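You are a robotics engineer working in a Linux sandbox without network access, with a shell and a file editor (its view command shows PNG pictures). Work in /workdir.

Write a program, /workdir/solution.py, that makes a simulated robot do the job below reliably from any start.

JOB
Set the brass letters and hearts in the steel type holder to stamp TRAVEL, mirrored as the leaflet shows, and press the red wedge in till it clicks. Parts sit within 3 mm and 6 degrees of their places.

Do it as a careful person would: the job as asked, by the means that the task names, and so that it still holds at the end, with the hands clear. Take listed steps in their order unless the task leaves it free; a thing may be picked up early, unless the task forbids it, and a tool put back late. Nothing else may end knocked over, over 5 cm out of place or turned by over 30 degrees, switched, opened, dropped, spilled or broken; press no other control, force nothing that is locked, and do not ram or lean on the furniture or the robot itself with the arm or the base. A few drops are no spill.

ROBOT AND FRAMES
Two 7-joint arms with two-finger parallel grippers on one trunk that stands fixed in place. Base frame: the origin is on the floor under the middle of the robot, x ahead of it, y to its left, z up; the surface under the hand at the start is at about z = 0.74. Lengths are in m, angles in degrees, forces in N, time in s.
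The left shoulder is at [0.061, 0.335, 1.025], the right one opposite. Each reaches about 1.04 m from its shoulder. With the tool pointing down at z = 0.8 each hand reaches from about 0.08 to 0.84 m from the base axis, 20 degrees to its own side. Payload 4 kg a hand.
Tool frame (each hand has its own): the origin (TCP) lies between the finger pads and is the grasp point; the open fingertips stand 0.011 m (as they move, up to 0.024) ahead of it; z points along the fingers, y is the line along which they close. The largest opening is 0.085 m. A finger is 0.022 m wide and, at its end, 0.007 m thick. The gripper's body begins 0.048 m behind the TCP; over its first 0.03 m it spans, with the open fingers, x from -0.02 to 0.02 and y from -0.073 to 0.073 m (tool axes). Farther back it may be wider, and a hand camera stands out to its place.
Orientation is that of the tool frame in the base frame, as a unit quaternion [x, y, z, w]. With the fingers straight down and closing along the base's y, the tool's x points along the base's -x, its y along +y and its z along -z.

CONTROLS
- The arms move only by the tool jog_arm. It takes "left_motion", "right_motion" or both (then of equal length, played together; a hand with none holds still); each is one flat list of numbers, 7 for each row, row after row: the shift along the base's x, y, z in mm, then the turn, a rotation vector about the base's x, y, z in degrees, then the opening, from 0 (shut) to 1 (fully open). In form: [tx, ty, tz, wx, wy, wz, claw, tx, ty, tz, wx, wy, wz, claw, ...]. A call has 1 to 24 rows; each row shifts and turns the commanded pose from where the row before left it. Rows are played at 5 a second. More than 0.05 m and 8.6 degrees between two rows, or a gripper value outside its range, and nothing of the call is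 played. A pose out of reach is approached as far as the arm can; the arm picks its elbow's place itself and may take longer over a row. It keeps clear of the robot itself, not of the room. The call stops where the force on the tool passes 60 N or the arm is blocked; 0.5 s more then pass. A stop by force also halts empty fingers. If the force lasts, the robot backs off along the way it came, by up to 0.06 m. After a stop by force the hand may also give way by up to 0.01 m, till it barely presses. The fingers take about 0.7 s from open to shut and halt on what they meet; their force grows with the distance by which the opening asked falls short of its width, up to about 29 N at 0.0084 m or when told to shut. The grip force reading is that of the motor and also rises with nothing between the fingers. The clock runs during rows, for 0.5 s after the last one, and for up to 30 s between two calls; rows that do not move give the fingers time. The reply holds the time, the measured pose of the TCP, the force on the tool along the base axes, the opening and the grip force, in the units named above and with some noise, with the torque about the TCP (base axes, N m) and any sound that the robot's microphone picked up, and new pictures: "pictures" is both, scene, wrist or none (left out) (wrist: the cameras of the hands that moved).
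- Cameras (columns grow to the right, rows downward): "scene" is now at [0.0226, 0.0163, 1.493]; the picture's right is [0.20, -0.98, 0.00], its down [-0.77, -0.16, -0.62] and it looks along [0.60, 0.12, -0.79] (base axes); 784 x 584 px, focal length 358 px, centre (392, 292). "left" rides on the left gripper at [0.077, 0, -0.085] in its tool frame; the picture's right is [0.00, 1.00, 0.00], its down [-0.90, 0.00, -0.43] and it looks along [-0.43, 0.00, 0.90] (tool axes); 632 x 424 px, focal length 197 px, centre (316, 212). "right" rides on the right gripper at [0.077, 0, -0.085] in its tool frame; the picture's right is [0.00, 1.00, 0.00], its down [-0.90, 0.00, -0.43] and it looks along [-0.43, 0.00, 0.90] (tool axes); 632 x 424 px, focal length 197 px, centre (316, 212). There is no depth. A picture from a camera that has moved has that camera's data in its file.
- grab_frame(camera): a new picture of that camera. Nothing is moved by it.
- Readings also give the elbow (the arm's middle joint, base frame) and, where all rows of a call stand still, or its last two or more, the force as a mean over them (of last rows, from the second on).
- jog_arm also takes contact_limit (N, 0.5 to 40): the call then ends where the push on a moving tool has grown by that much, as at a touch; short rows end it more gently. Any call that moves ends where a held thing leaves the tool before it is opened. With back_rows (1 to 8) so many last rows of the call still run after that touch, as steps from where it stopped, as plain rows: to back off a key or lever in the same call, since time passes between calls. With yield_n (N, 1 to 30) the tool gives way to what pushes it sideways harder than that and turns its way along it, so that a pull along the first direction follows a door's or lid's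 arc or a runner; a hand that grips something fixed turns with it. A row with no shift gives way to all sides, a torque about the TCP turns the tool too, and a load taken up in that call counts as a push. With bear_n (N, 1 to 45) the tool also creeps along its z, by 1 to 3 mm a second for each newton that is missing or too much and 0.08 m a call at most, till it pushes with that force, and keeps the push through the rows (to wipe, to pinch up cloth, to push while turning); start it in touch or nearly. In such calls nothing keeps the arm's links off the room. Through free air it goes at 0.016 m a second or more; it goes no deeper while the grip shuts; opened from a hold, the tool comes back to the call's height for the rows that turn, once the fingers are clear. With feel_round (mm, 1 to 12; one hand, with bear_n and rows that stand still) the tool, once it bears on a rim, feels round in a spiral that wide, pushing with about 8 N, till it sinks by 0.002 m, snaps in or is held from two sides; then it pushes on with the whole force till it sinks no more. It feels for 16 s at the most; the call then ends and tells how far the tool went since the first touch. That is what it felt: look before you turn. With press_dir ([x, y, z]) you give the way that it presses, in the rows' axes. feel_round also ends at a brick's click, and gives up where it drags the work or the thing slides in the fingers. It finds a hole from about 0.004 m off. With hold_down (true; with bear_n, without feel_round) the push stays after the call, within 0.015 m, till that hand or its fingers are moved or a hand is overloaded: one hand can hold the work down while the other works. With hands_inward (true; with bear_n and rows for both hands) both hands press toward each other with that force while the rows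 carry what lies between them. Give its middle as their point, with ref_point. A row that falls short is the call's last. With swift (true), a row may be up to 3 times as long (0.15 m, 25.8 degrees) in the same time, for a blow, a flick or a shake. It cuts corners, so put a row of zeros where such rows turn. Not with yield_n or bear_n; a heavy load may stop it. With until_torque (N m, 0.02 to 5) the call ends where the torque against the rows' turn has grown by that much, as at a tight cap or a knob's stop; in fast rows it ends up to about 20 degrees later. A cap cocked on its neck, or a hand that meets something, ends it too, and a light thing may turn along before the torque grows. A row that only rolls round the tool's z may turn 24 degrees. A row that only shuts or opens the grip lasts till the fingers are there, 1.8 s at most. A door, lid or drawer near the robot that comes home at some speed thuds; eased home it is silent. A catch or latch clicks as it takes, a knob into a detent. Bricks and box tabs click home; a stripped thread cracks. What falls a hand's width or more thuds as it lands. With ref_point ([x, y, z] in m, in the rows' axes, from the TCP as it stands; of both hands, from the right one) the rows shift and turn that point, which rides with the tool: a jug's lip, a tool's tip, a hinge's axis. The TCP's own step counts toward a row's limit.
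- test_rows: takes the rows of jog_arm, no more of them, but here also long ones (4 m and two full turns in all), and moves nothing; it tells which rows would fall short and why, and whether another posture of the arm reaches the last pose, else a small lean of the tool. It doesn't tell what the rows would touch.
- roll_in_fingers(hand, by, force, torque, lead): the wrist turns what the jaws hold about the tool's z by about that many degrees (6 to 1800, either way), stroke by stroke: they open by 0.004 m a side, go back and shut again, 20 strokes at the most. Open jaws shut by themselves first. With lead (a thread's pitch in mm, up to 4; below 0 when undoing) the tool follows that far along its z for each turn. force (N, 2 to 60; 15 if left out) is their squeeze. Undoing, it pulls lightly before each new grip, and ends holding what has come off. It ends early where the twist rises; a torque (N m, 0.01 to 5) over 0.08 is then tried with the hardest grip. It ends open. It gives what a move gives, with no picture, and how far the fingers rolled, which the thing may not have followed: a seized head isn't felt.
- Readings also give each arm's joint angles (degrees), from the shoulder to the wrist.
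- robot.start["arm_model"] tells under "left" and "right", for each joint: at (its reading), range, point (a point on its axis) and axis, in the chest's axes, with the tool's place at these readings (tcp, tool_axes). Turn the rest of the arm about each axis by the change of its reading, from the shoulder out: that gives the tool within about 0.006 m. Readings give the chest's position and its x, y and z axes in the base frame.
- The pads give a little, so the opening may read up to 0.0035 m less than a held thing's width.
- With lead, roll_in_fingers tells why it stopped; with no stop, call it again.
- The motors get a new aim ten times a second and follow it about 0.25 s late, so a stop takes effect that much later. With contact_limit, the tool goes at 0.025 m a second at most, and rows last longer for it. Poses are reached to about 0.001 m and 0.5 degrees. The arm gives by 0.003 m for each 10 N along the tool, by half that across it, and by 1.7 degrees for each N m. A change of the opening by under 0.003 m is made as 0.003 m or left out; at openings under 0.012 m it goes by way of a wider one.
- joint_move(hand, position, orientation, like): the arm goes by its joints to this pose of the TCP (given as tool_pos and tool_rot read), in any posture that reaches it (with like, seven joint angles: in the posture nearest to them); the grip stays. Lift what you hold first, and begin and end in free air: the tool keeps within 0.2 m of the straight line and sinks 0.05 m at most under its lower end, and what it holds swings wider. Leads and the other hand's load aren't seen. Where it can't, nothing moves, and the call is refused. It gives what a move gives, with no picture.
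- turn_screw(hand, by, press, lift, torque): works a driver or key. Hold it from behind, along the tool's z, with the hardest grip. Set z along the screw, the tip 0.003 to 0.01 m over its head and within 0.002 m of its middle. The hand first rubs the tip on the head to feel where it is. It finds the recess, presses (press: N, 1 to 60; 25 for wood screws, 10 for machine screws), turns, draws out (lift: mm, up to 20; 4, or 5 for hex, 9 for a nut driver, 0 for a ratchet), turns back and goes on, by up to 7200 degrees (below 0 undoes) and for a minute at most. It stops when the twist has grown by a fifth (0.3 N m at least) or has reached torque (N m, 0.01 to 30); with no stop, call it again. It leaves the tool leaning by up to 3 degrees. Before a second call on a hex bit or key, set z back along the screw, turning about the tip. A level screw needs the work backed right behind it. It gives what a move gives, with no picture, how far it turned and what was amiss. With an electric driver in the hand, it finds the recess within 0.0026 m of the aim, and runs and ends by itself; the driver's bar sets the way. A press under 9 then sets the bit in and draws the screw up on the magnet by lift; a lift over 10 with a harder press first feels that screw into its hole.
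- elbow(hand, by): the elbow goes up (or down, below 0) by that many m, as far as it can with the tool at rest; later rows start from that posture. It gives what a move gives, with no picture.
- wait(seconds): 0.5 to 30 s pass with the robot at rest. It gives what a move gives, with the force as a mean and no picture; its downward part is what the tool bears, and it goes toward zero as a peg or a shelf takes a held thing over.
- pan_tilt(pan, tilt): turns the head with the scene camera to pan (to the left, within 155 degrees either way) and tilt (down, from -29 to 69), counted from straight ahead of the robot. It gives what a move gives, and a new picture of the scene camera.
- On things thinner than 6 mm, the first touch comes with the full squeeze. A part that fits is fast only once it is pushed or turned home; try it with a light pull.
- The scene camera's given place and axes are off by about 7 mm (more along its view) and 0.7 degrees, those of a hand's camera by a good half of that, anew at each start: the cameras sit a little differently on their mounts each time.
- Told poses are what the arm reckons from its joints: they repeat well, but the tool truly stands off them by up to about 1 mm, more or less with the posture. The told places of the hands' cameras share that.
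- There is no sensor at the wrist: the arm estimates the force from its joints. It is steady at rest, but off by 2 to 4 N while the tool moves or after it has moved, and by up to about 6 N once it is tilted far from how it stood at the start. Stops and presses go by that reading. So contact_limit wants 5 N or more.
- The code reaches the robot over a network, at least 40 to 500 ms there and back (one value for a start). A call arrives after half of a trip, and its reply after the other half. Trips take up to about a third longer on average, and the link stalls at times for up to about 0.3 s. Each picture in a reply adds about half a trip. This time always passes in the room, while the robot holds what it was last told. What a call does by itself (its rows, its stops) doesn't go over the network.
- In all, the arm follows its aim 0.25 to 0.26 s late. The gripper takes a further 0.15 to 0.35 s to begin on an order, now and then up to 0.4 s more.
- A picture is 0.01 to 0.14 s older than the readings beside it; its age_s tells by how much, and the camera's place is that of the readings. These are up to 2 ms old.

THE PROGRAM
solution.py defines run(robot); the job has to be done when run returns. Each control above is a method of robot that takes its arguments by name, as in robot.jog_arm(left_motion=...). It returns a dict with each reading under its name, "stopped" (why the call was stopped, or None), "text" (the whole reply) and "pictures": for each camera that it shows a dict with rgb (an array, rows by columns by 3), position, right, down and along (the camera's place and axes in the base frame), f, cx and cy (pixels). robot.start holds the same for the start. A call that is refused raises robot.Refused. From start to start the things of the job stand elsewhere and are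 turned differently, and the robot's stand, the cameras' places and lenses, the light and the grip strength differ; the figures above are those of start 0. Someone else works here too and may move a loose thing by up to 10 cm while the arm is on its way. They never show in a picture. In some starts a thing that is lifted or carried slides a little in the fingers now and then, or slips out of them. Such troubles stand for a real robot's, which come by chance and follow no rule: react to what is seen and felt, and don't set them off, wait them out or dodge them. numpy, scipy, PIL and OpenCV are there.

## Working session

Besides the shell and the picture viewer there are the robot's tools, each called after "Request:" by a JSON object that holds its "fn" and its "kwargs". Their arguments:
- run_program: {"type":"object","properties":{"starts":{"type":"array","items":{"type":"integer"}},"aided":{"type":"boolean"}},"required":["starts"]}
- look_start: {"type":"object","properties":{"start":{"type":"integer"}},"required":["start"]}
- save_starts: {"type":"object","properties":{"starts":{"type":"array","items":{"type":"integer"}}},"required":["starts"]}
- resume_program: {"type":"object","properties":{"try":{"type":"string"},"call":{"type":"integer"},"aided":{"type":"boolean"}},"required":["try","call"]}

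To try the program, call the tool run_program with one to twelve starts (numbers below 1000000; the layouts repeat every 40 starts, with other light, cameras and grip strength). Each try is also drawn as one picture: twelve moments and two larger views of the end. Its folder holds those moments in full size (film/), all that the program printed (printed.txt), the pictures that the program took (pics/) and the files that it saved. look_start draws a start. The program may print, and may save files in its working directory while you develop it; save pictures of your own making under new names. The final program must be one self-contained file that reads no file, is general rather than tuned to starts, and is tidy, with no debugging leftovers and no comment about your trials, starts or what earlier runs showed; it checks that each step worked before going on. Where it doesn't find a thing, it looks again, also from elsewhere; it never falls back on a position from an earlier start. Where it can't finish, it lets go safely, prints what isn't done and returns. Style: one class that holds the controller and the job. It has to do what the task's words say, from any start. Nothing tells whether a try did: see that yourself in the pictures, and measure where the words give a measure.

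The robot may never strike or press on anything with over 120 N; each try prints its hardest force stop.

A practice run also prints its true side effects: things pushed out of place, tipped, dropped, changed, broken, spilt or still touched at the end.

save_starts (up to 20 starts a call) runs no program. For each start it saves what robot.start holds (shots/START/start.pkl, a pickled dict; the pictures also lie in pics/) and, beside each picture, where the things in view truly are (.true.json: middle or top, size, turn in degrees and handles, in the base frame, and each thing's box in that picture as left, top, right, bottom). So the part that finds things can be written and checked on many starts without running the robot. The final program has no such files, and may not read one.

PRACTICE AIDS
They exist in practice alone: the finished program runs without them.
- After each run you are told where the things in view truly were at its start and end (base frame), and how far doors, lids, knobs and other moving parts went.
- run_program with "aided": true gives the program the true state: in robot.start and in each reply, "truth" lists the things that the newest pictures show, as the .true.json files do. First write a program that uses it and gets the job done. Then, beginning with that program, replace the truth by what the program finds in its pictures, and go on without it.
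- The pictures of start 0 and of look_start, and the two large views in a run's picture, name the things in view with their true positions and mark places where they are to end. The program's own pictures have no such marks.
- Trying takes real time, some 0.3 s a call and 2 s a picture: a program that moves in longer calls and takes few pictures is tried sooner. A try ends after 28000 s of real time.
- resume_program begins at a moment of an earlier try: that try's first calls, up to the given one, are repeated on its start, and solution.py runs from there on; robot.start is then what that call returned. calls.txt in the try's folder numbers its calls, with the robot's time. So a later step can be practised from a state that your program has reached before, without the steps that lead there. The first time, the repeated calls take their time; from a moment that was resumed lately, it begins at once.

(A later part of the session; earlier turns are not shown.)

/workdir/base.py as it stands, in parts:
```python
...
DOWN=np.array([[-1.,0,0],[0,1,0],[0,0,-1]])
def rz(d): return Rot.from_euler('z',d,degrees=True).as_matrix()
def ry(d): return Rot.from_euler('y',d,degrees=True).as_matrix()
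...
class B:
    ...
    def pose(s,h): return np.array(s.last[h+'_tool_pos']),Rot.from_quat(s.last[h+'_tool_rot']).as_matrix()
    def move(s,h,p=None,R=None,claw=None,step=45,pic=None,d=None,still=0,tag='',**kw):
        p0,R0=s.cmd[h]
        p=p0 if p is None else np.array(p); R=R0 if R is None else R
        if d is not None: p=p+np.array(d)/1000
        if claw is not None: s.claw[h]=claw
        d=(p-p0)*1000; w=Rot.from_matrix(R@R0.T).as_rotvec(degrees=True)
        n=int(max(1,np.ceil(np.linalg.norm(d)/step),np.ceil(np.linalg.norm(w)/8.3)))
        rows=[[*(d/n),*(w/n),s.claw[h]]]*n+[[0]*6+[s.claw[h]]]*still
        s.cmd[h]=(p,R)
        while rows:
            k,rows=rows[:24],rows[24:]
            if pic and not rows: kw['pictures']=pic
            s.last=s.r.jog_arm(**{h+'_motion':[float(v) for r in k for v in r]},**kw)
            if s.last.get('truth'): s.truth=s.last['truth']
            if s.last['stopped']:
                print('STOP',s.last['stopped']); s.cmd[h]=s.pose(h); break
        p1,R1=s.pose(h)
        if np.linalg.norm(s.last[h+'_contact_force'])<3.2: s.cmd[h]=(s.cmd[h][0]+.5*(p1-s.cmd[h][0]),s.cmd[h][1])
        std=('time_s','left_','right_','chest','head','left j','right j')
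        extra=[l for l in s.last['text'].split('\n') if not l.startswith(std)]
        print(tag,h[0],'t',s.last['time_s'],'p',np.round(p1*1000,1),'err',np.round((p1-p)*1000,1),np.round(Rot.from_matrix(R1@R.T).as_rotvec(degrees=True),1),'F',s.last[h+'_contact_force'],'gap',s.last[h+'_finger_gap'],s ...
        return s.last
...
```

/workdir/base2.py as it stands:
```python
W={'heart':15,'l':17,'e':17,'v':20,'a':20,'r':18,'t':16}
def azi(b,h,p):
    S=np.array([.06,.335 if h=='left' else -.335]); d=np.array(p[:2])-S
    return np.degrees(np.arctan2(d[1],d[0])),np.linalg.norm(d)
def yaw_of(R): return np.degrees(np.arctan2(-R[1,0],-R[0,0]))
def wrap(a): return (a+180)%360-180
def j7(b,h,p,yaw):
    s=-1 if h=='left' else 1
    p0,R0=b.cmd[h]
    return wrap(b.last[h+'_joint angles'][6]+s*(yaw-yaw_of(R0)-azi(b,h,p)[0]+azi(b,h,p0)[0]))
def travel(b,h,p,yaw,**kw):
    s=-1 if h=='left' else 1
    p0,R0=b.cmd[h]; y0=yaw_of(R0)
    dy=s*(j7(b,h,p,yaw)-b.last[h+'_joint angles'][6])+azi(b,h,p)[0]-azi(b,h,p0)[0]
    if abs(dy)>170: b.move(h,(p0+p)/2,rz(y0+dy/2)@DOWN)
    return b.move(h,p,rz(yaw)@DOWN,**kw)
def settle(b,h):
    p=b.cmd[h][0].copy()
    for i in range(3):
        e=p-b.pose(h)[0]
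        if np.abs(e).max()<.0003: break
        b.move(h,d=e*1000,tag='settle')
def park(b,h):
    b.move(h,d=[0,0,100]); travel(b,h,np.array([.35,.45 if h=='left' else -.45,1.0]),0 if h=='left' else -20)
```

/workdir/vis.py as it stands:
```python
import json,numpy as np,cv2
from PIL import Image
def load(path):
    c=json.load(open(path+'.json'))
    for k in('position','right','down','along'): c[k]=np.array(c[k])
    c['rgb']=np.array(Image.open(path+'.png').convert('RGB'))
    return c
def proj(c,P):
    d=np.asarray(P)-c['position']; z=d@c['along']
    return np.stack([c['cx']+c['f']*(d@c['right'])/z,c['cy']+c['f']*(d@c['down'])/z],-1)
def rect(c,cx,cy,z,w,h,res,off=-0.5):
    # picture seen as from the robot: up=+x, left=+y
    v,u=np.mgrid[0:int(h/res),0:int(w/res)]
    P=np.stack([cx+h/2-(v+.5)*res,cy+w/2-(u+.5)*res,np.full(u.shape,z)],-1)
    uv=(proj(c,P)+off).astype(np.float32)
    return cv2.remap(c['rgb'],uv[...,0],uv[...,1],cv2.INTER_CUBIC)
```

```bash
cd /workdir; grep -v -E "heart|holder" runs/010_start1/printed.txt | cut -c1-240 | grep -E "wedge|down|press|touch|sound" | sed -e 's/gap.*j7//' | head -50
```

```text
    {'name': 'locking wedge', 'centre': [0.492, 0.052, 0.748], 'yaw': 173.0, 'tilt': 90, 'foot_top_z': [0.74, 0.756]}
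    {'name': 'locking wedge', 'centre': [0.44, 0.101, 0.748], 'yaw': 90.0, 'tilt': 90, 'foot_top_z': [0.74, 0.756]}
    {'name': 'locking wedge', 'centre': [0.44, 0.102, 0.75], 'yaw': 90.0, 'tilt': 0, 'foot_top_z': [0.74, 0.761]}
    {'name': 'locking wedge', 'centre': [0.559, 0.013, 0.776], 'yaw': 90.0, 'tilt': 0, 'foot_top_z': [0.765, 0.786]}
    {'name': 'locking wedge', 'centre': [0.559, 0.014, 0.769], 'yaw': 90.0, 'tilt': 0, 'foot_top_z': [0.759, 0.78]}
down l t 344.6 p [559.2   9.1 792.6] err [-0.1  0.1  0.7] [-0.1  0.1  0. ] F [0.1, 0.2, 1.3]  47.1 
down l t 346.1 p [559.5   9.  790.4] err [ 0.2 -0.  -0.3] [-0.1  0.1  0. ] F [0.1, 0.0, 0.8]  47.0 
down l t 347.6 p [559.6   8.8 789.4] err [ 0.2 -0.2  0.3] [-0.1  0.1  0. ] F [-0.4, -0.2, 1.1]  47.0 
down l t 349.2 p [559.7   9.  788.4] err [0.2 0.1 0.7] [-0.1  0.1  0. ] F [-0.5, -0.1, 1.1]  47.0 
down l t 350.7 p [559.7   9.1 786.2] err [ 0.1  0.1 -0.4] [-0.1  0.1  0. ] F [-0.9, 0.0, 0.4]  47.0 
down l t 352.3 p [559.7   8.7 784.9] err [ 0.1 -0.3  0. ] [-0.2  0.1  0. ] F [-0.3, -0.7, 0.3]  47.0 
down l t 353.8 p [559.6   8.6 783.8] err [-0.1 -0.3  0.4] [-0.1  0.1  0. ] F [0.2, -0.4, 2.8]  46.9 
down l t 355.3 p [559.7   8.5 783.8] err [ 0.1 -0.2  1.7] [-0.1  0.1  0. ] F [-0.3, 0.0, 4.4]  46.9 
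down l t 356.9 p [559.7   8.5 783.7] err [ 0.1 -0.2  3.1] [-0.1  0.1  0. ] F [-1.4, 0.8, 7.6]  46.9 
down l t 358.4 p [559.7   8.4 783.7] err [ 0.1 -0.3  4.6] [-0.1  0.1  0. ] F [-1.9, 1.1, 9.3]  46.9 
down l t 359.9 p [559.7   8.4 783.7] err [ 0.1 -0.3  6.1] [-0.2  0.1  0. ] F [-2.5, 0.6, 12.0]  46.9 
down l t 361.5 p [559.7   8.3 783.7] err [ 0.1 -0.4  7.6] [-0.2  0.   0. ] F [-3.0, 1.0, 13.7]  46.9 
down l t 363.1 p [559.7   8.3 783.6] err [ 0.1 -0.4  9. ] [-0.2  0.   0. ] F [-3.6, 1.3, 15.2]  46.9 
down l t 364.7 p [559.8   8.2 783.6] err [ 0.2 -0.5 10.5] [-0.2  0.   0. ] F [-4.6, 2.0, 18.3]  46.8 
down l t 366.2 p [559.8   8.1 783.6] err [ 0.2 -0.6 12. ] [-0.2  0.   0. ] F [-5.1, 2.4, 19.8]  46.8 
down l t 367.8 p [559.7   7.7 783.6] err [ 0.1 -1.  13.5] [-0.2  0.   0. ] F [-6.2, 3.1, 23.0]  46.8 
    {'name': 'locking wedge', 'centre': [0.56, 0.013, 0.76], 'yaw': 90.0, 'tilt': 0, 'foot_top_z': [0.749, 0.77]}
touch l t 377.7 p [559.9   7.8 794.2] err [ 0.4 -0.5  6. ] [-0.1  0.1  0. ] F [-0.4, 0.1, 1.5]  47.0 ["stopped in row 9 (left hand): the force on the tool changed by as much as was asked; the commanded pose now lies on the ro
press l t 379.2 p [560.    7.7 794.1] err [ 0.1 -0.1  2.4] [0. 0. 0.] F [-1.2, 0.7, 4.2]  47.0 
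press l t 380.8 p [560.    7.4 794. ] err [ 0.1 -0.4  4.8] [0. 0. 0.] F [-2.8, 1.5, 8.9]  47.0 
press l t 382.3 p [560.    7.4 794. ] err [ 0.1 -0.4  7.3] [-0.1 -0.1  0. ] F [-3.4, 1.2, 11.6]  47.0 
press l t 383.8 p [560.1   7.3 793.9] err [ 0.2 -0.5  9.7] [-0.1 -0.1 -0.2] F [-4.7, 2.2, 16.3]  47.0 
press l t 385.4 p [560.1   7.2 793.8] err [ 0.2 -0.6 12.1] [ 0.  -0.3 -0.1] F [-4.2, 2.7, 19.0]  46.9 
press l t 386.9 p [560.2   7.2 793.7] err [ 0.3 -0.6 14.5] [ 0.  -0.3  0. ] F [-5.7, 3.7, 23.6]  46.8 
press l t 388.5 p [560.3   7.2 793.7] err [ 0.4 -0.6 17. ] [ 0.  -0.3  0. ] F [-6.7, 4.5, 26.9]  46.8 
press l t 390.1 p [560.    7.6 793. ] err [ 0.1 -0.2 18.8] [ 0.1 -0.2  0. ] F [-8.2, 5.4, 30.9]  46.7 ['heard: snap']
press l t 391.6 p [560.1   7.5 793. ] err [ 0.2 -0.3 21.3] [ 0.1 -0.2  0. ] F [-10.1, 6.0, 34.0]  46.8 
press l t 393.2 p [560.1   7.5 793. ] err [ 0.2 -0.3 23.8] [ 0.1 -0.4  0.2] F [-10.2, 6.8, 38.3]  46.6 
press l t 394.7 p [560.2   7.5 793. ] err [ 0.3 -0.3 26.3] [ 0.1 -0.4  0.2] F [-11.2, 7.6, 41.5]  46.6 
press l t 396.3 p [560.3   7.4 793. ] err [ 0.4 -0.4 28.8] [ 0.1 -0.4  0.2] F [-12.9, 8.7, 46.2]  46.5 
    {'name': 'locking wedge', 'centre': [0.56, 0.012, 0.759], 'yaw': 90.0, 'tilt': 0, 'foot_top_z': [0.748, 0.769]}
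```

```bash
cd /workdir
cat > ex2.py <<'E'
def run(robot):
    b=B(robot); shots=[]
    def snap(h,tag):
        b.move(h,still=1,pic='wrist')
        shots.append(dict(hand=h,tag=tag,pic=b.last['pictures'][h],pose=b.pose(h),truth=b.truth))
    park(b,'right'); park(b,'left')
    r=robot.grab_frame(camera='scene'); shots.append(dict(hand='scene',tag='scene',pic=r['pictures']['scene'],truth=r['truth']))
    T={}
    for t in robot.start['truth']+r['truth']:
        if 'type' in t['name'] or 'brass' in t['name']: T[(t['name'],tuple(t['centre']))]=t
    hold=np.array([t for t in T.values() if 'holder' in t['name']][0]['centre'])-[0,.0385,0]
    for h in ('left','right'):
        for yaw,z in ((0,.9),(0,.81),(90,.81),(90,.88),(180 if h=='left' else 150,.84),(-90,.88),(-90,.81)):
            yaw=yaw if h=='left' else -yaw
            p=hold+rz(yaw)@[.04,0,0]; p[2]=z
            if h=='right': p[1]-=.06
            travel(b,h,p,yaw); snap(h,'cal')
        for t in sorted(T.values(),key=lambda t:t['centre'][1]):
            c=np.array(t['centre'])
            if 'holder' in t['name'] or (c[1]>-.03)!=(h=='left') or c[0]>.7: continue
            for yaw in ((45,110) if h=='left' else (-45,-110)):
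                R=rz(yaw)@ry(-15)@DOWN
                cam=c+[0,0,.097]-rz(yaw)@[.01,0,0]
                b.move(h,cam-R@[.077,0,-.085],R); snap(h,t['name'])
            b.move(h,None,rz(yaw)@DOWN,d=[0,0,20])
        park(b,h)
    pickle.dump(shots,open('shots.pkl','wb'))
E
cat base.py base2.py ex2.py | sed -e "s/^        print(tag,h\[0\]/        if s.last['stopped']: print(tag,h[0]/" > solution.py
```

```text
(no output)
```

Request:
{"fn": "run_program", "kwargs": {"starts": [1,43], "aided": true}}

```text
start 1: the program ran to its end; ended at 225 s after 108 calls; force stops 0; side effects: wj figure flower was pushed out of place; picture: runs/011_start1/film.png
truly, at the start (base frame, m): brass heart middle [0.656, 0.037, 0.752], turned 90.0 degrees; letter l type middle [0.467, 0.117, 0.752], turned -168.0 degrees; letter e type middle [0.487, 0.043, 0.752], turned 145.0 degrees; letter v type middle [0.453, 0.307, 0.752], turned 18.0 degrees; letter a type middle [0.67, -0.129, 0.752], turned -113.0 degrees; letter r type middle [0.456, 0.268, 0.752], turned 89.0 degrees; letter t type middle [0.669, 0.115, 0.752], turned 109.0 degrees; brass heart middle [0.653, -0.065, 0.752], turned -34.0 degrees; locking wedge middle [0.724, 0.16, 0.748], turned -92.0 degrees; letter y type middle [0.667, 0.28, 0.752], turned -86.0 degrees; birthday candle middle [0.625, 0.54, 0.785], turned 180.0 degrees; letter p type middle [0.667, 0.16, 0.752], turned -88.0 degrees; heart figure middle [0.52, 0.55, 0.769], turned -90.0 degrees; corner post middle [0.55, -0.33, 0.798], turned -90.0 degrees; steel type holder middle [0.56, 0.118, 0.749], turned -90.0 degrees; birthday candle middle [0.625, 0.579, 0.785], turned 180.0 degrees
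truly, at the end (base frame, m): brass heart middle [0.656, 0.037, 0.752], turned 90.0 degrees; letter l type middle [0.467, 0.117, 0.752], turned -168.0 degrees; letter e type middle [0.487, 0.043, 0.752], turned 145.0 degrees; letter v type middle [0.453, 0.307, 0.752], turned 18.0 degrees; letter a type middle [0.67, -0.129, 0.752], turned -113.0 degrees; letter r type middle [0.456, 0.268, 0.752], turned 89.0 degrees; letter t type middle [0.669, 0.115, 0.752], turned 109.0 degrees; brass heart middle [0.653, -0.065, 0.752], turned -34.0 degrees; locking wedge middle [0.724, 0.16, 0.748], turned -92.0 degrees; brass candle cup middle [0.355, 0.546, 0.752], turned 180.0 degrees; brass candle cup middle [0.415, 0.582, 0.752], turned 180.0 degrees; corner post middle [0.55, -0.39, 0.798], turned -90.0 degrees; brass candle cup middle [0.355, 0.618, 0.752], turned 180.0 degrees; heart figure middle [0.52, 0.55, 0.769], turned -90.0 degrees; corner post middle [0.55, -0.33, 0.798], turned -90.0 degrees; brass candle cup middle [0.415, 0.654, 0.752], turned 180.0 degrees

start 43: the program ran to its end; ended at 233 s after 118 calls; force stops 0; side effects: wj figure heart tipped; wj figure flower was pushed out of place; wj figure heart was pushed out of place; picture: runs/011_start43/film.png
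truly, at the start (base frame, m): brass heart middle [0.514, 0.336, 0.752], turned 115.0 degrees; letter l type middle [0.62, 0.151, 0.752], turned 125.0 degrees; letter e type middle [0.461, -0.14, 0.752], turned -88.0 degrees; letter v type middle [0.653, 0.235, 0.752], turned -94.0 degrees; letter a type middle [0.672, 0.003, 0.752], turned 68.0 degrees; letter r type middle [0.623, 0.052, 0.752], turned 179.0 degrees; letter t type middle [0.494, -0.31, 0.752], turned 93.0 degrees; brass heart middle [0.609, -0.232, 0.752], turned -108.0 degrees; locking wedge middle [0.609, 0.231, 0.748], turned -173.0 degrees; letter k type middle [0.555, -0.19, 0.752], turned -88.0 degrees; letter f type middle [0.655, -0.12, 0.752], turned -93.0 degrees; heart figure middle [0.52, 0.45, 0.769], turned -90.0 degrees; letter y type middle [0.667, 0.18, 0.752], turned -86.0 degrees; steel type holder middle [0.56, 0.018, 0.749], turned -90.0 degrees; birthday candle middle [0.625, 0.44, 0.785], turned 180.0 degrees; corner post middle [0.55, -0.43, 0.798], turned -90.0 degrees
truly, at the end (base frame, m): brass heart middle [0.514, 0.336, 0.752], turned 115.0 degrees; letter l type middle [0.62, 0.151, 0.752], turned 125.0 degrees; letter e type middle [0.461, -0.14, 0.752], turned -88.0 degrees; letter v type middle [0.653, 0.235, 0.752], turned -94.0 degrees; letter a type middle [0.672, 0.003, 0.752], turned 68.0 degrees; letter r type middle [0.623, 0.052, 0.752], turned 179.0 degrees; letter t type middle [0.494, -0.31, 0.752], turned 93.0 degrees; brass heart middle [0.609, -0.232, 0.752], turned -108.0 degrees; locking wedge middle [0.609, 0.231, 0.748], turned -173.0 degrees; brass candle cup middle [0.355, 0.446, 0.752], turned 180.0 degrees; brass candle cup middle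 [0.355, 0.518, 0.752], turned 180.0 degrees; brass candle cup middle [0.415, 0.482, 0.752], turned 180.0 degrees; brass candle cup middle [0.415, 0.554, 0.752], turned 180.0 degrees; brass candle cup middle [0.355, 0.59, 0.752], turned 180.0 degrees; corner post middle [0.55, -0.43, 0.798], turned -90.0 degrees; heart figure middle [0.482, 0.411, 0.75], turned 94.0 degrees
```

```bash
cd /workdir
cat > tpl1.py <<'E'
import pickle,numpy as np,cv2
from PIL import Image
from vis import *
from scipy.spatial.transform import Rotation as Rot
def rz(d): return Rot.from_euler('z',d,degrees=True).as_matrix()
def face(c,cen,yaw,z=.763,size=.034,res=.0001):
    n=int(round(size/res)); v,u=np.mgrid[0:n,0:n]
    L=np.stack([(u+.5)*res-size/2,size/2-(v+.5)*res,0*u],-1)
    P=L@rz(yaw).T+[cen[0],cen[1],z]
    uv=(proj(c,P)-.5).astype(np.float32)
    return cv2.remap(c['rgb'],uv[...,0],uv[...,1],cv2.INTER_CUBIC)
if __name__=='__main__':
    ims=[]
    for run in('011_start1',):
        S=pickle.load(open(f'runs/{run}/shots.pkl','rb'))
        for s in S:
            if 'type' in s['tag'] or 'heart' in s['tag']:
                c=s['pic']
                t=min([t for t in s['truth'] if t['name']==s['tag']],key=lambda t:np.linalg.norm(np.array(t['centre'])-c['position']))
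                ims.append(face(c,t['centre'],t['yaw'],res=.00017))
    while len(ims)%8: ims.append(ims[0]*0)
    Image.fromarray(np.vstack([np.hstack(ims[i:i+8]) for i in range(0,len(ims),8)])).save('tmp/a.png')
E
python3 tpl1.py
```

```text
(no output)
```

View /workdir/tmp/a.png

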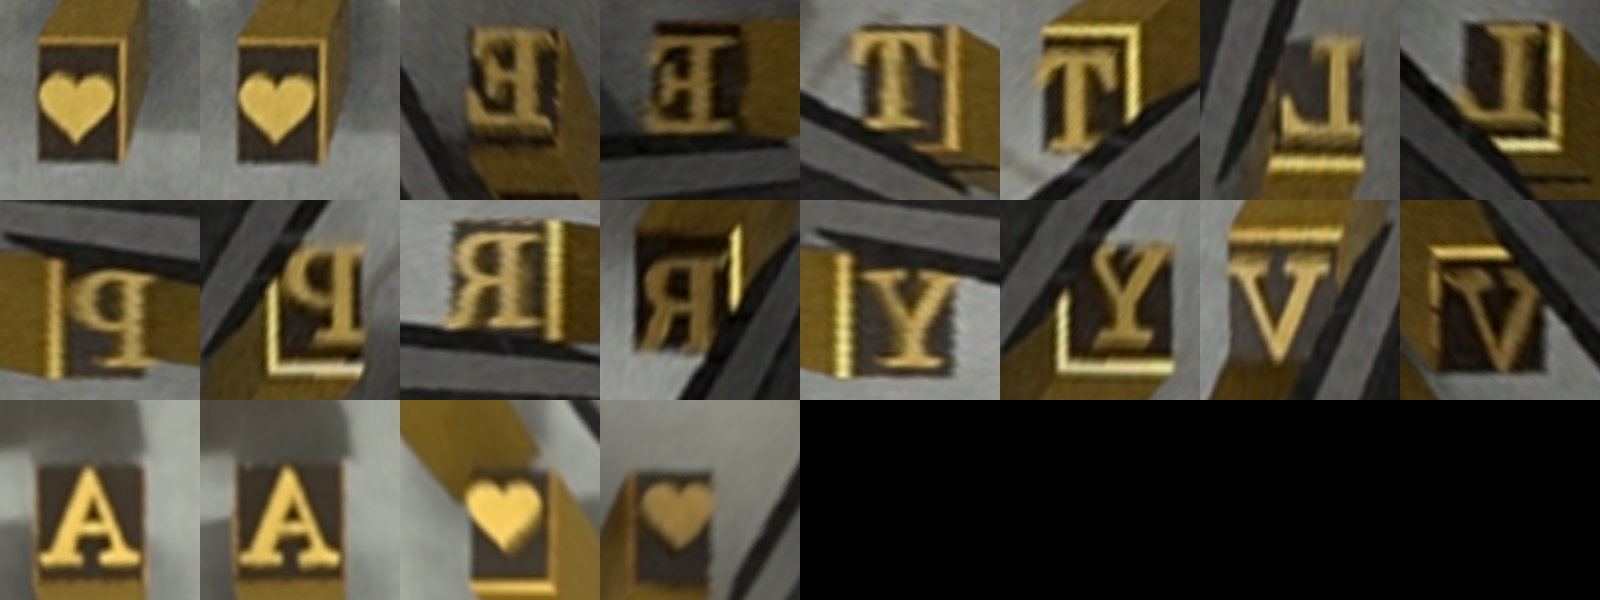

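```bash
cd /workdir; cut -c1-330 runs/011_start1/printed.txt | head -8; python3 -c "
import pickle,numpy as np
S=pickle.load(open('runs/011_start1/shots.pkl','rb'))
for s in S[1:16]: print(s['tag'],np.round(s['pose'][0],3),np.round(s['pose'][1][:,0],2),np.round(s['pose'][1][:,2],2))
"
```

```text
cal [0.6  0.08 0.9 ] [-1. -0. -0.] [ 0.  0. -1.]
cal [0.599 0.08  0.81 ] [-1. -0. -0.] [ 0.  0. -1.]
cal [0.56  0.119 0.809] [-0. -1. -0.] [ 0.  0. -1.]
cal [0.56  0.119 0.88 ] [-0. -1. -0.] [ 0.  0. -1.]
cal [0.52 0.08 0.84] [ 1. -0. -0.] [-0. -0. -1.]
cal [0.558 0.04  0.88 ] [0.01 1.   0.  ] [ 0.  0. -1.]
cal [0.56  0.039 0.81 ] [0.01 1.   0.  ] [ 0.  0. -1.]
brass heart [0.672 0.082 0.793] [-0.97 -0.12 -0.2 ] [ 0.19  0.09 -0.98]
brass heart [0.672 0.083 0.793] [-0.97 -0.12 -0.2 ] [ 0.19  0.09 -0.98]
letter e type [0.553 0.1   0.787] [-0.52  0.83 -0.2 ] [ 0.17 -0.13 -0.98]
letter e type [0.459 0.123 0.787] [-0.97 -0.12 -0.2 ] [ 0.19  0.1  -0.98]
letter t type [0.73  0.176 0.787] [-0.52  0.83 -0.2 ] [ 0.16 -0.14 -0.98]
letter t type [0.64  0.196 0.788] [-0.97 -0.11 -0.2 ] [ 0.19  0.09 -0.98]
letter l type [0.528 0.178 0.787] [-0.51  0.83 -0.2 ] [ 0.17 -0.13 -0.98]
letter l type [0.438 0.197 0.787] [-0.97 -0.11 -0.2 ] [ 0.19  0.1  -0.98]
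```

```bash
cd /workdir; mkdir -p src; cat > src/10_head.py <<'E'
"""Sets the brass type for TRAVEL in the steel holder and locks it with the red wedge.

Lengths are in metres and angles in degrees. A pose is a pair (position, rotation matrix) in the base frame.
A part's own axes: x along the line of type (away from the handle), y from its nick to its back, z out of its face.
"""
import itertools
from types import SimpleNamespace

import cv2
import numpy as np
from scipy import ndimage
from scipy.optimize import least_squares
from scipy.spatial.transform import Rotation

MM = 0.001
UP = np.array([0.0, 0.0, 1.0])
HANDS = ("left", "right")
POINTING_DOWN = np.diag([-1.0, 1.0, -1.0])
FULL_GAP = 85 * MM
FINGER_REACH = 23.5 * MM
FINGER_HALF_WIDTH = 11 * MM
CAMERA_MOUNT = np.array([77.0, 0.0, -85.0]) * MM
E
cat > src/30_motion.py <<'E'


class TypeSetter:
    """The controller of both arms, and the job."""

    # ---------------------------------------------------------------- geometry

    @staticmethod
    def turn(axis, degrees):
        return Rotation.from_rotvec(np.radians(degrees) * np.asarray(axis, float)).as_matrix()

    @staticmethod
    def rotation(vector):
        return Rotation.from_rotvec(vector, degrees=True).as_matrix()

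    @staticmethod
    def rotation_vector(matrix):
        return Rotation.from_matrix(matrix).as_rotvec(degrees=True)

    @staticmethod
    def unit(vector):
        return vector / max(np.linalg.norm(vector), 1e-9)

    @staticmethod
    def wrap(degrees):
        return (degrees + 180.0) % 360.0 - 180.0

    @staticmethod
    def heading(vector):
        return np.degrees(np.arctan2(vector[1], vector[0]))

    def tool_axes(self, yaw, lean=(0.0, 0.0, 0.0)):
        """The tool pointing down, turned by yaw about the vertical and then leaned by a level rotation vector."""
        return self.rotation(lean) @ self.turn(UP, yaw) @ POINTING_DOWN

    def yaw_and_lean(self, axes):
        lean = self.unit(np.cross(-UP, axes[:, 2])) * np.degrees(np.arccos(np.clip(-axes[2, 2], -1, 1)))
        return self.heading(-self.rotation(-lean) @ axes[:, 0]), lean

    # ---------------------------------------------------------------- arms

    def read_arms(self):
        """Shoulder, link lengths and the sense of the last joint of each arm."""
        arms = {}
        for hand in HANDS:
            model = self.state["arm_model"][hand]
            shoulder, elbow, wrist = (np.array(model["point"][joint]) for joint in (1, 3, 5))
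            arms[hand] = SimpleNamespace(
                shoulder=self.state["chest position"] + shoulder @ np.array(self.state["chest axes"]),
                upper=np.linalg.norm(elbow - shoulder), fore=np.linalg.norm(wrist - elbow),
                hand=np.linalg.norm(model["tcp"] - wrist),
                sense=np.sign(np.dot(model["axis"][6], model["tool_axes"][2])))
        return arms

    def pose(self, hand):
        return np.array(self.state[f"{hand}_tool_pos"]), Rotation.from_quat(self.state[f"{hand}_tool_rot"]).as_matrix()

    def force(self, hand):
        return np.array(self.state.get(f"{hand}_mean force", self.state[f"{hand}_contact_force"]))

    def posture(self, hand, position, axes):
        """With the elbow up: the share of the arm's length in use, the wrist's bend and its roll."""
        arm = self.arms[hand]
        line = position - arm.hand * axes[:, 2] - arm.shoulder
        length = np.linalg.norm(line)
        line = line / length
        along = np.clip((length ** 2 + arm.fore ** 2 - arm.upper ** 2) / (2 * length * arm.fore), -1, 1)
        forearm = along * line - np.sqrt(1 - along ** 2) * self.unit(UP - line[2] * line)
        local = forearm @ axes
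        return length / (arm.upper + arm.fore), np.degrees(np.arccos(local[2])), -arm.sense * self.heading(local)

    def wrist_roll(self, hand, pose):
        """The reading that the last joint would have at a pose."""
        change = self.posture(hand, *pose)[2] - self.posture(hand, *self.pose(hand))[2]
        return self.wrap(self.state[f"{hand}_joint angles"][6] + change)

    def strain(self, hand, pose):
        """How awkward a pose is for the arm: 0 when easy, infinite when out of reach."""
        stretch, bend, _ = self.posture(hand, *pose)
        if not (0.38 < stretch < 0.984 and 18 < bend < 110):
            return np.inf
        return (max(0, stretch - 0.94) / 0.03) ** 2 + max(0, abs(self.wrist_roll(hand, pose)) - 140) / 10

    def line(self, start, goal, step=45 * MM, winding=0):
        """Poses a row apart from start to goal, with so many full turns of the wrist added."""
        (yaw, lean), (goal_yaw, goal_lean) = self.yaw_and_lean(start[1]), self.yaw_and_lean(goal[1])
        spin = self.wrap(goal_yaw - yaw) + 360 * winding
        rows = max(np.linalg.norm(goal[0] - start[0]) / step, np.hypot(spin, np.linalg.norm(goal_lean - lean)) / 8.2)
        return [(start[0] + t * (goal[0] - start[0]), self.tool_axes(yaw + t * spin, lean + t * (goal_lean - lean)))
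                for t in np.linspace(0, 1, int(rows) + 2)[1:]]

    def play(self, hand, poses, gap=None, rest=0, **options):
        """Runs the hand through the poses and rests so many rows. Tells whether it arrived."""
        if gap is not None:
            self.gap[hand] = gap
        poses = list(poses) or [self.aim[hand]]
        poses += poses[-1:] * rest
        while poses:
            batch, poses = poses[:24], poses[24:]
            rows = []
            for position, axes in batch:
                rows += [*(position - self.aim[hand][0]) / MM, *self.rotation_vector(axes @ self.aim[hand][1].T),
                         min(1.0, self.gap[hand] / FULL_GAP)]
                self.aim[hand] = (position, axes)
            self.state = self.robot.jog_arm(**{f"{hand}_motion": [float(value) for value in rows]}, **options)
            position, axes = self.pose(hand)
            miss, twist = position - self.aim[hand][0], self.rotation_vector(axes @ self.aim[hand][1].T)
            if self.pressing and not self.state["stopped"]:
                continue
            if self.state["stopped"] or np.linalg.norm(miss) > 4 * MM or np.linalg.norm(twist) > 2:
                self.aim[hand] = (position, axes)
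                return False
            if np.linalg.norm(miss) < 1.5 * MM or "contact_limit" not in options:
                self.aim[hand] = (self.aim[hand][0] + 0.4 * miss, self.rotation(0.3 * twist) @ self.aim[hand][1])
        return True

    def move(self, hand, pose, step=45 * MM, **options):
        return self.play(hand, self.line(self.aim[hand], pose, step), **options)

    def shift(self, hand, by, step=15 * MM, **options):
        position, axes = self.aim[hand]
        return self.move(hand, (position + by, axes), step, **options)

    def turning_line(self, hand, start, goal, roll, step):
        """The line whose winding keeps the last joint, which starts at roll, inside its range."""
        poses = self.line(start, goal, step)
        rolls = np.array([self.posture(hand, *pose)[2] for pose in [start] + poses])
        excess = round((roll + self.wrap(np.diff(rolls)).sum()) / 360)
        return self.line(start, goal, step, excess * self.arms[hand].sense) if excess else poses
E
cat > ex2.py <<'E'
import pickle
class Dev(TypeSetter):
    def __init__(s,robot):
        s.robot=robot; s.state=robot.start; s.arms=s.read_arms(); s.pressing=False
        s.aim={h:s.pose(h) for h in HANDS}; s.gap={h:FULL_GAP for h in HANDS}
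    def go(s,h,pose):
        pr=s.wrist_roll(h,pose)
        ok=s.play(h,s.turning_line(h,s.aim[h],pose,s.state[h+'_joint angles'][6],.045))
        print(h,ok,'pred',round(pr),np.round(s.posture(h,*pose),2),s.state[h+'_joint angles'],np.round((s.pose(h)[0]-pose[0])/MM,1))
        return ok
def run(robot):
    b=Dev(robot); shots=[]
    def snap(h,tag):
        b.play(h,[],pictures='wrist')
        shots.append(dict(hand=h,tag=tag,pic=b.state['pictures'][h],pose=b.pose(h),truth=b.state['truth']))
    def park(h):
        b.shift(h,.08*UP,.04); b.go(h,(np.array([.33,.52 if h=='left' else -.52,1.0]),b.tool_axes(70 if h=='left' else -70)))
    park('right'); park('left')
    r=robot.grab_frame(camera='scene'); shots.append(dict(hand='scene',tag='scene',pic=r['pictures']['scene'],truth=r['truth']))
    T={}
    for t in robot.start['truth']+r['truth']:
        if 'type' in t['name'] or 'brass heart' in t['name']: T[(t['name'],tuple(t['centre']))]=t
    hold=np.array([t for t in T.values() if 'holder' in t['name']][0]['centre'])-[0,.0385,0]
    for h in HANDS:
        for yaw,z in ((0,.9),(0,.81),(90,.81),(90,.88),(180,.84),(-90,.88),(-90,.81)):
            yaw=yaw if h=='left' else -yaw
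            p=hold+b.turn(UP,yaw)@[.04,0,0]; p[2]=z
            if h=='right': p[1]-=.06
            b.go(h,(p,b.tool_axes(yaw))); snap(h,'cal')
        for t in list(T.values()):
            c=np.array(t['centre'])
            if 'holder' in t['name'] or (c[1]>-.0)!=(h=='left') or c[0]>.7 or abs(c[1]-hold[1])>.29: continue
            for yaw in ((20,120) if h=='left' else (-20,-120)):
                Z=b.turn(UP,yaw)
                R=Z@b.turn([0,1,0],-10)@POINTING_DOWN
                cam=c+[0,0,.105]-Z@[.005,0,0]
                pose=(cam-R@CAMERA_MOUNT,R)
                if np.isfinite(b.strain(h,pose)) and pose[0][0]<hold[0]+.17:
                    b.go(h,pose); snap(h,t['name'])
                    for u in b.state['truth']:
                        if 'letter' in u['name'] and not any(k[0]==u['name'] for k in T): T[(u['name'],0)]=u
        park(h)
    pickle.dump(shots,open('shots.pkl','wb'))
E
cat src/10_head.py src/30_motion.py ex2.py > solution.py
```

```text
(no output)
```

Request:
{"fn": "run_program", "kwargs": {"starts": [43,52], "aided": true}}

```text
start 43: the program ran to its end; ended at 151 s after 71 calls; force stops 0; side effects: none; picture: runs/012_start43/film.png
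truly, at the start (base frame, m): brass heart middle [0.514, 0.336, 0.752], turned 115.0 degrees; letter l type middle [0.62, 0.151, 0.752], turned 125.0 degrees; letter e type middle [0.461, -0.14, 0.752], turned -88.0 degrees; letter v type middle [0.653, 0.235, 0.752], turned -94.0 degrees; letter a type middle [0.672, 0.003, 0.752], turned 68.0 degrees; letter r type middle [0.623, 0.052, 0.752], turned 179.0 degrees; letter t type middle [0.494, -0.31, 0.752], turned 93.0 degrees; brass heart middle [0.609, -0.232, 0.752], turned -108.0 degrees; locking wedge middle [0.609, 0.231, 0.748], turned -173.0 degrees; letter k type middle [0.555, -0.19, 0.752], turned -88.0 degrees; letter f type middle [0.655, -0.12, 0.752], turned -93.0 degrees; heart figure middle [0.52, 0.45, 0.769], turned -90.0 degrees; letter y type middle [0.667, 0.18, 0.752], turned -86.0 degrees; steel type holder middle [0.56, 0.018, 0.749], turned -90.0 degrees; birthday candle middle [0.625, 0.44, 0.785], turned 180.0 degrees; corner post middle [0.55, -0.43, 0.798], turned -90.0 degrees
truly, at the end (base frame, m): brass heart middle [0.514, 0.336, 0.752], turned 115.0 degrees; letter l type middle [0.62, 0.151, 0.752], turned 125.0 degrees; letter e type middle [0.461, -0.14, 0.752], turned -88.0 degrees; letter v type middle [0.653, 0.235, 0.752], turned -94.0 degrees; letter a type middle [0.672, 0.003, 0.752], turned 68.0 degrees; letter r type middle [0.623, 0.052, 0.752], turned 179.0 degrees; letter t type middle [0.494, -0.31, 0.752], turned 93.0 degrees; brass heart middle [0.609, -0.232, 0.752], turned -108.0 degrees; locking wedge middle [0.609, 0.231, 0.748], turned -173.0 degrees; brass candle cup middle [0.355, 0.518, 0.752], turned 180.0 degrees; brass candle cup middle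 [0.355, 0.59, 0.752], turned 180.0 degrees; brass candle cup middle [0.355, 0.446, 0.752], turned 180.0 degrees; brass candle cup middle [0.415, 0.554, 0.752], turned 180.0 degrees; brass candle cup middle [0.415, 0.482, 0.752], turned 180.0 degrees; five figure middle [0.52, 0.518, 0.776], turned -90.0 degrees; corner post middle [0.55, -0.49, 0.798], turned -90.0 degrees
39.08] [5.5, 58.2, -22.3, 66.5, 31.6, 53.0, 125.3] [-0.6  0.9 -1.4]
left True pred 25 [ 0.78 57.89 39.15] [16.8, 50.1, 2.3, 79.9, 6.6, 57.1, 40.6] [0.3 0.3 0.6]
left True pred 49 [ 0.8  59.07 47.6 ] [7.4, 52.1, 1.7, 75.2, 7.5, 59.1, 49.6] [ 0.1 -1.3  1.1]
left True pred 33 [ 0.92 76.65 31.27] [26.9, 63.4, 0.7, 49.3, 5.1, 75.5, 31.9] [ 0.1 -0.  -0.3]
left True pred 132 [  0.89  57.76 131.35] [17.4, 62.5, -17.6, 54.3, 26.4, 59.7, 122.8] [ 0.7 -0.1  0.3]
left True pred 23 [ 0.83 64.43 31.83] [25.9, 54.3, 3.1, 70.3, 3.7, 63.5, 34.0] [0.2 0.6 0.2]
left True pred 46 [ 0.83 63.21 43.63] [13.5, 54.6, 4.3, 69.7, 4.4, 62.4, 46.9] [-0.3  1.7  0. ]
left True pred 147 [  0.59  64.83 144.26] [-54.1, 7.0, -20.7, 108.6, 2.4, 64.6, 143.0] [-0.3 -0.9 -0.1]
right True pred 151 [  0.85  70.04 154.8 ] [6.5, 51.9, -41.7, 64.1, 32.9, 74.8, 134.9] [-0.  -0.7 -0.5]
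right True pred 135 [  0.82  58.3  154.8 ] [6.8, 57.8, -38.9, 70.0, 36.3, 64.0, 132.3] [ 0.1  0.1 -0.9]
right True pred 44 [ 0.75 50.84 66.82] [12.3, 47.2, -18.0, 83.7, 16.7, 51.6, 54.6] [ 0.1  0.7 -0.2]
right True pred 54 [ 0.78 60.28 66.82] [11.4, 41.6, -19.8, 80.0, 14.8, 60.7, 56.3] [-0.5  0.3  0.2]
right True pred -40 [  0.74  52.5  -28.9 ] [30.5, 41.0, 3.8, 86.8, -3.4, 52.4, -25.6] [0.6 0.  0. ]
right True pred -117 [   0.82   64.9  -120.45] [43.8, 46.0, 27.3, 72.2, -21.2, 66.6, -105.6] [-0.4  0.3 -1. ]
right True pred -105 [   0.8    55.82 -120.45] [43.0, 51.0, 25.5, 75.7, -23.2, 58.5, -103.7] [ 0.5 -0.4  0.3]
right True pred 143 [  0.65  30.97 125.86] [2.6, 46.2, -31.6, 100.5, 48.2, 40.9, 97.6] [ 0.8  0.9 -0.5]
right True pred 1 [ 0.58 40.19 29.06] [16.1, 37.8, -9.6, 111.5, 18.2, 40.5, 21.0] [-0.4  1.  -0.7]
right True pred 144 [  0.64  28.   151.57] [-21.0, 46.8, -34.5, 101.2, 49.1, 38.2, 118.0] [-0.1 -0.5 -0.9]
right True pred 14 [ 0.58 37.41 48.43] [-7.4, 37.9, -8.7, 111.1, 22.5, 38.8, 41.6] [-0.4  0.3 -0.7]
right True pred 139 [  0.8   44.83 146.45] [-8.7, 58.1, -35.2, 73.6, 44.6, 53.0, 123.2] [-0.5 -0.3 -0.5]
right True pred 22 [ 0.74 53.18 45.59] [1.0, 48.4, -11.1, 85.9, 20.1, 54.3, 38.1] [ 0.5 -0.4 -0.4]
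right True pred 132 [  0.74  39.09 139.14] [-4.5, 53.4, -33.7, 84.4, 46.0, 48.4, 112.9] [ 0.3  1.1 -0.4]
right True pred 14 [ 0.68 48.05 39.28] [6.2, 43.9, -10.6, 96.3, 19.1, 48.9, 32.1] [-0.5 -0.1 -0.2]
right True pred 31 [ 0.83 64.54 38.45] [12.1, 56.1, -11.0, 67.8, 17.1, 65.4, 32.9] [ 0.4  0.3 -1. ]
right True pred 139 [  0.59  64.83 144.24] [-66.9, 8.2, -35.8, 108.5, 5.4, 64.5, 139.3] [ 0.5  0.9 -0.1]

start 52: the program ran to its end; ended at 141 s after 65 calls; force stops 0; side effects: none; picture: runs/012_start52/film.png
truly, at the start (base frame, m): brass heart middle [0.624, 0.138, 0.752], turned 137.0 degrees; letter l type middle [0.604, 0.27, 0.752], turned 20.0 degrees; letter e type middle [0.641, -0.094, 0.752], turned -172.0 degrees; letter v type middle [0.659, 0.22, 0.752], turned -98.0 degrees; letter a type middle [0.404, -0.335, 0.752], turned -114.0 degrees; letter r type middle [0.491, 0.052, 0.752], turned -100.0 degrees; letter t type middle [0.728, -0.064, 0.752], turned 147.0 degrees; brass heart middle [0.482, -0.069, 0.752], turned -6.0 degrees; locking wedge middle [0.633, -0.258, 0.748], turned -141.0 degrees; letter k type middle [0.555, -0.24, 0.752], turned -88.0 degrees; corner post middle [0.55, -0.48, 0.798], turned -90.0 degrees; corner post middle [0.61, -0.48, 0.798], turned -90.0 degrees; corner post middle [0.55, -0.54, 0.798], turned -90.0 degrees; letter y type middle [0.667, 0.13, 0.752], turned -86.0 degrees; steel type holder middle [0.56, -0.032, 0.749], turned -90.0 degrees; corner post middle [0.61, -0.54, 0.798], turned -90.0 degrees
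truly, at the end (base frame, m): brass heart middle [0.624, 0.138, 0.752], turned 137.0 degrees; letter l type middle [0.604, 0.27, 0.752], turned 20.0 degrees; letter e type middle [0.641, -0.094, 0.752], turned -172.0 degrees; letter v type middle [0.659, 0.22, 0.752], turned -98.0 degrees; letter a type middle [0.404, -0.335, 0.752], turned -114.0 degrees; letter r type middle [0.491, 0.052, 0.752], turned -100.0 degrees; letter t type middle [0.728, -0.064, 0.752], turned 147.0 degrees; brass heart middle [0.482, -0.069, 0.752], turned -6.0 degrees; locking wedge middle [0.633, -0.258, 0.748], turned -141.0 degrees; brass candle cup middle [0.355, 0.54, 0.752], turned 180.0 degrees; brass candle cup middle [0.355, 0.468, 0.752], turned 180.0 degrees; brass candle cup middle [0.415, 0.504, 0.752], turned 180.0 degrees; brass candle cup middle [0.415, 0.432, 0.752], turned 180.0 degrees; brass candle cup middle [0.355, 0.396, 0.752], turned 180.0 degrees; flower figure middle [0.52, 0.536, 0.773], turned -90.0 degrees; five figure middle [0.52, 0.468, 0.776], turned -90.0 degrees
, -14.6, 64.5, -31.8] [ 0.4 -0.2  0.3]
left True pred -122 [   0.94   80.11 -131.75] [52.7, 60.2, 36.6, 43.7, -31.5, 83.0, -118.0] [ 0.   0.6 -0.4]
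left True pred -118 [   0.92   71.03 -131.75] [53.3, 63.7, 35.1, 49.3, -32.5, 74.4, -116.2] [0.2 0.5 0.9]
left True pred 153 [  0.85  51.11 138.08] [9.3, 58.5, -17.1, 63.9, 25.9, 53.2, 128.0] [ 0.9 -1.3 -1.2]
left True pred 28 [ 0.78 58.82 38.23] [20.4, 51.2, 7.3, 77.9, 1.4, 58.3, 43.8] [ 0.4 -0.6 -0.4]
left True pred 126 [  0.73  40.11 120.57] [20.6, 48.7, -16.4, 86.8, 30.3, 43.3, 107.3] [-0.1  0.1 -1.1]
left True pred 11 [ 0.67 48.68 23.8 ] [36.3, 42.5, 8.2, 98.6, -0.8, 47.6, 30.7] [-0.8 -0.8 -0.4]
left True pred 47 [ 0.84 65.44 39.68] [19.9, 56.2, 7.6, 66.3, 1.1, 64.8, 44.1] [-0.  -1.  -0.7]
left True pred 149 [  0.59  64.78 144.47] [-47.9, 6.7, -13.9, 108.7, 1.6, 64.7, 143.6] [ 0.  -0.5  0.1]
right True pred 136 [  0.83  67.52 159.48] [-5.8, 56.6, -61.1, 68.8, 48.0, 79.7, 129.6] [ 0.7 -1.   0.4]
right True pred 130 [  0.8   55.65 159.48] [-5.6, 63.2, -58.0, 74.4, 53.4, 70.5, 125.5] [ 0.2  0.7 -0.5]
right True pred 38 [ 0.73 48.77 72.02] [-4.9, 51.0, -40.0, 87.0, 37.1, 55.7, 43.7] [ 1.3 -0.6 -0.5]
right True pred 44 [ 0.75 58.4  72.02] [-6.2, 45.4, -43.1, 83.4, 32.6, 64.0, 47.2] [-0.7 -0.4  0.5]
right True pred -49 [  0.71  50.05 -23.7 ] [11.3, 40.6, -19.7, 91.1, 16.4, 51.2, -37.1] [0.5 1.1 0.8]
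right True pred -129 [   0.79   61.98 -115.8 ] [28.3, 41.1, 5.2, 77.9, -4.0, 60.8, -112.2] [-0.2  0.4  0.3]
right True pred -113 [   0.77   52.7  -115.8 ] [27.5, 46.9, 3.6, 80.9, -3.2, 52.5, -113.0] [ 0.3  0.5 -0.3]
right True pred 139 [  0.9   57.69 135.88] [4.2, 68.4, -45.6, 53.9, 53.8, 67.5, 115.2] [-0.6 -0.5 -0.4]
right True pred 15 [ 0.83 64.33 36.03] [7.0, 58.0, -27.8, 69.4, 31.6, 68.1, 20.3] [-0.4 -0.7 -0.9]
right True pred 31 [ 0.46 27.05 46.41] [-23.6, 33.9, -23.9, 127.2, 42.5, 33.5, 24.6] [0.4 0.2 0.1]
right True pred 100 [  0.72  38.2  121.59] [2.9, 56.3, -47.5, 89.5, 59.8, 56.3, 87.6] [-0.2  0.4 -0.9]
right True pred -9 [ 0.65 46.93 24.87] [11.3, 45.4, -29.1, 100.7, 32.0, 52.1, 2.7] [-0.4 -0.3 -0.2]
right True pred 123 [  0.73  37.42 145.11] [-17.9, 58.3, -49.5, 86.6, 60.2, 54.9, 109.3] [-0.1 -0.9 -0.8]
right True pred 8 [ 0.67 46.44 44.17] [-10.8, 46.4, -28.8, 97.9, 36.0, 52.4, 23.4] [-0.7 -0.1  0.3]
right True pred 21 [ 0.82 62.17 42.52] [-1.1, 57.9, -29.3, 70.5, 34.0, 68.1, 26.0] [ 0.2  0.2 -0.4]
right True pred 129 [  0.59  64.86 144.19] [-88.1, 14.5, -63.6, 107.7, 14.1, 66.2, 129.5] [-0.3  0.  -0.4]
```

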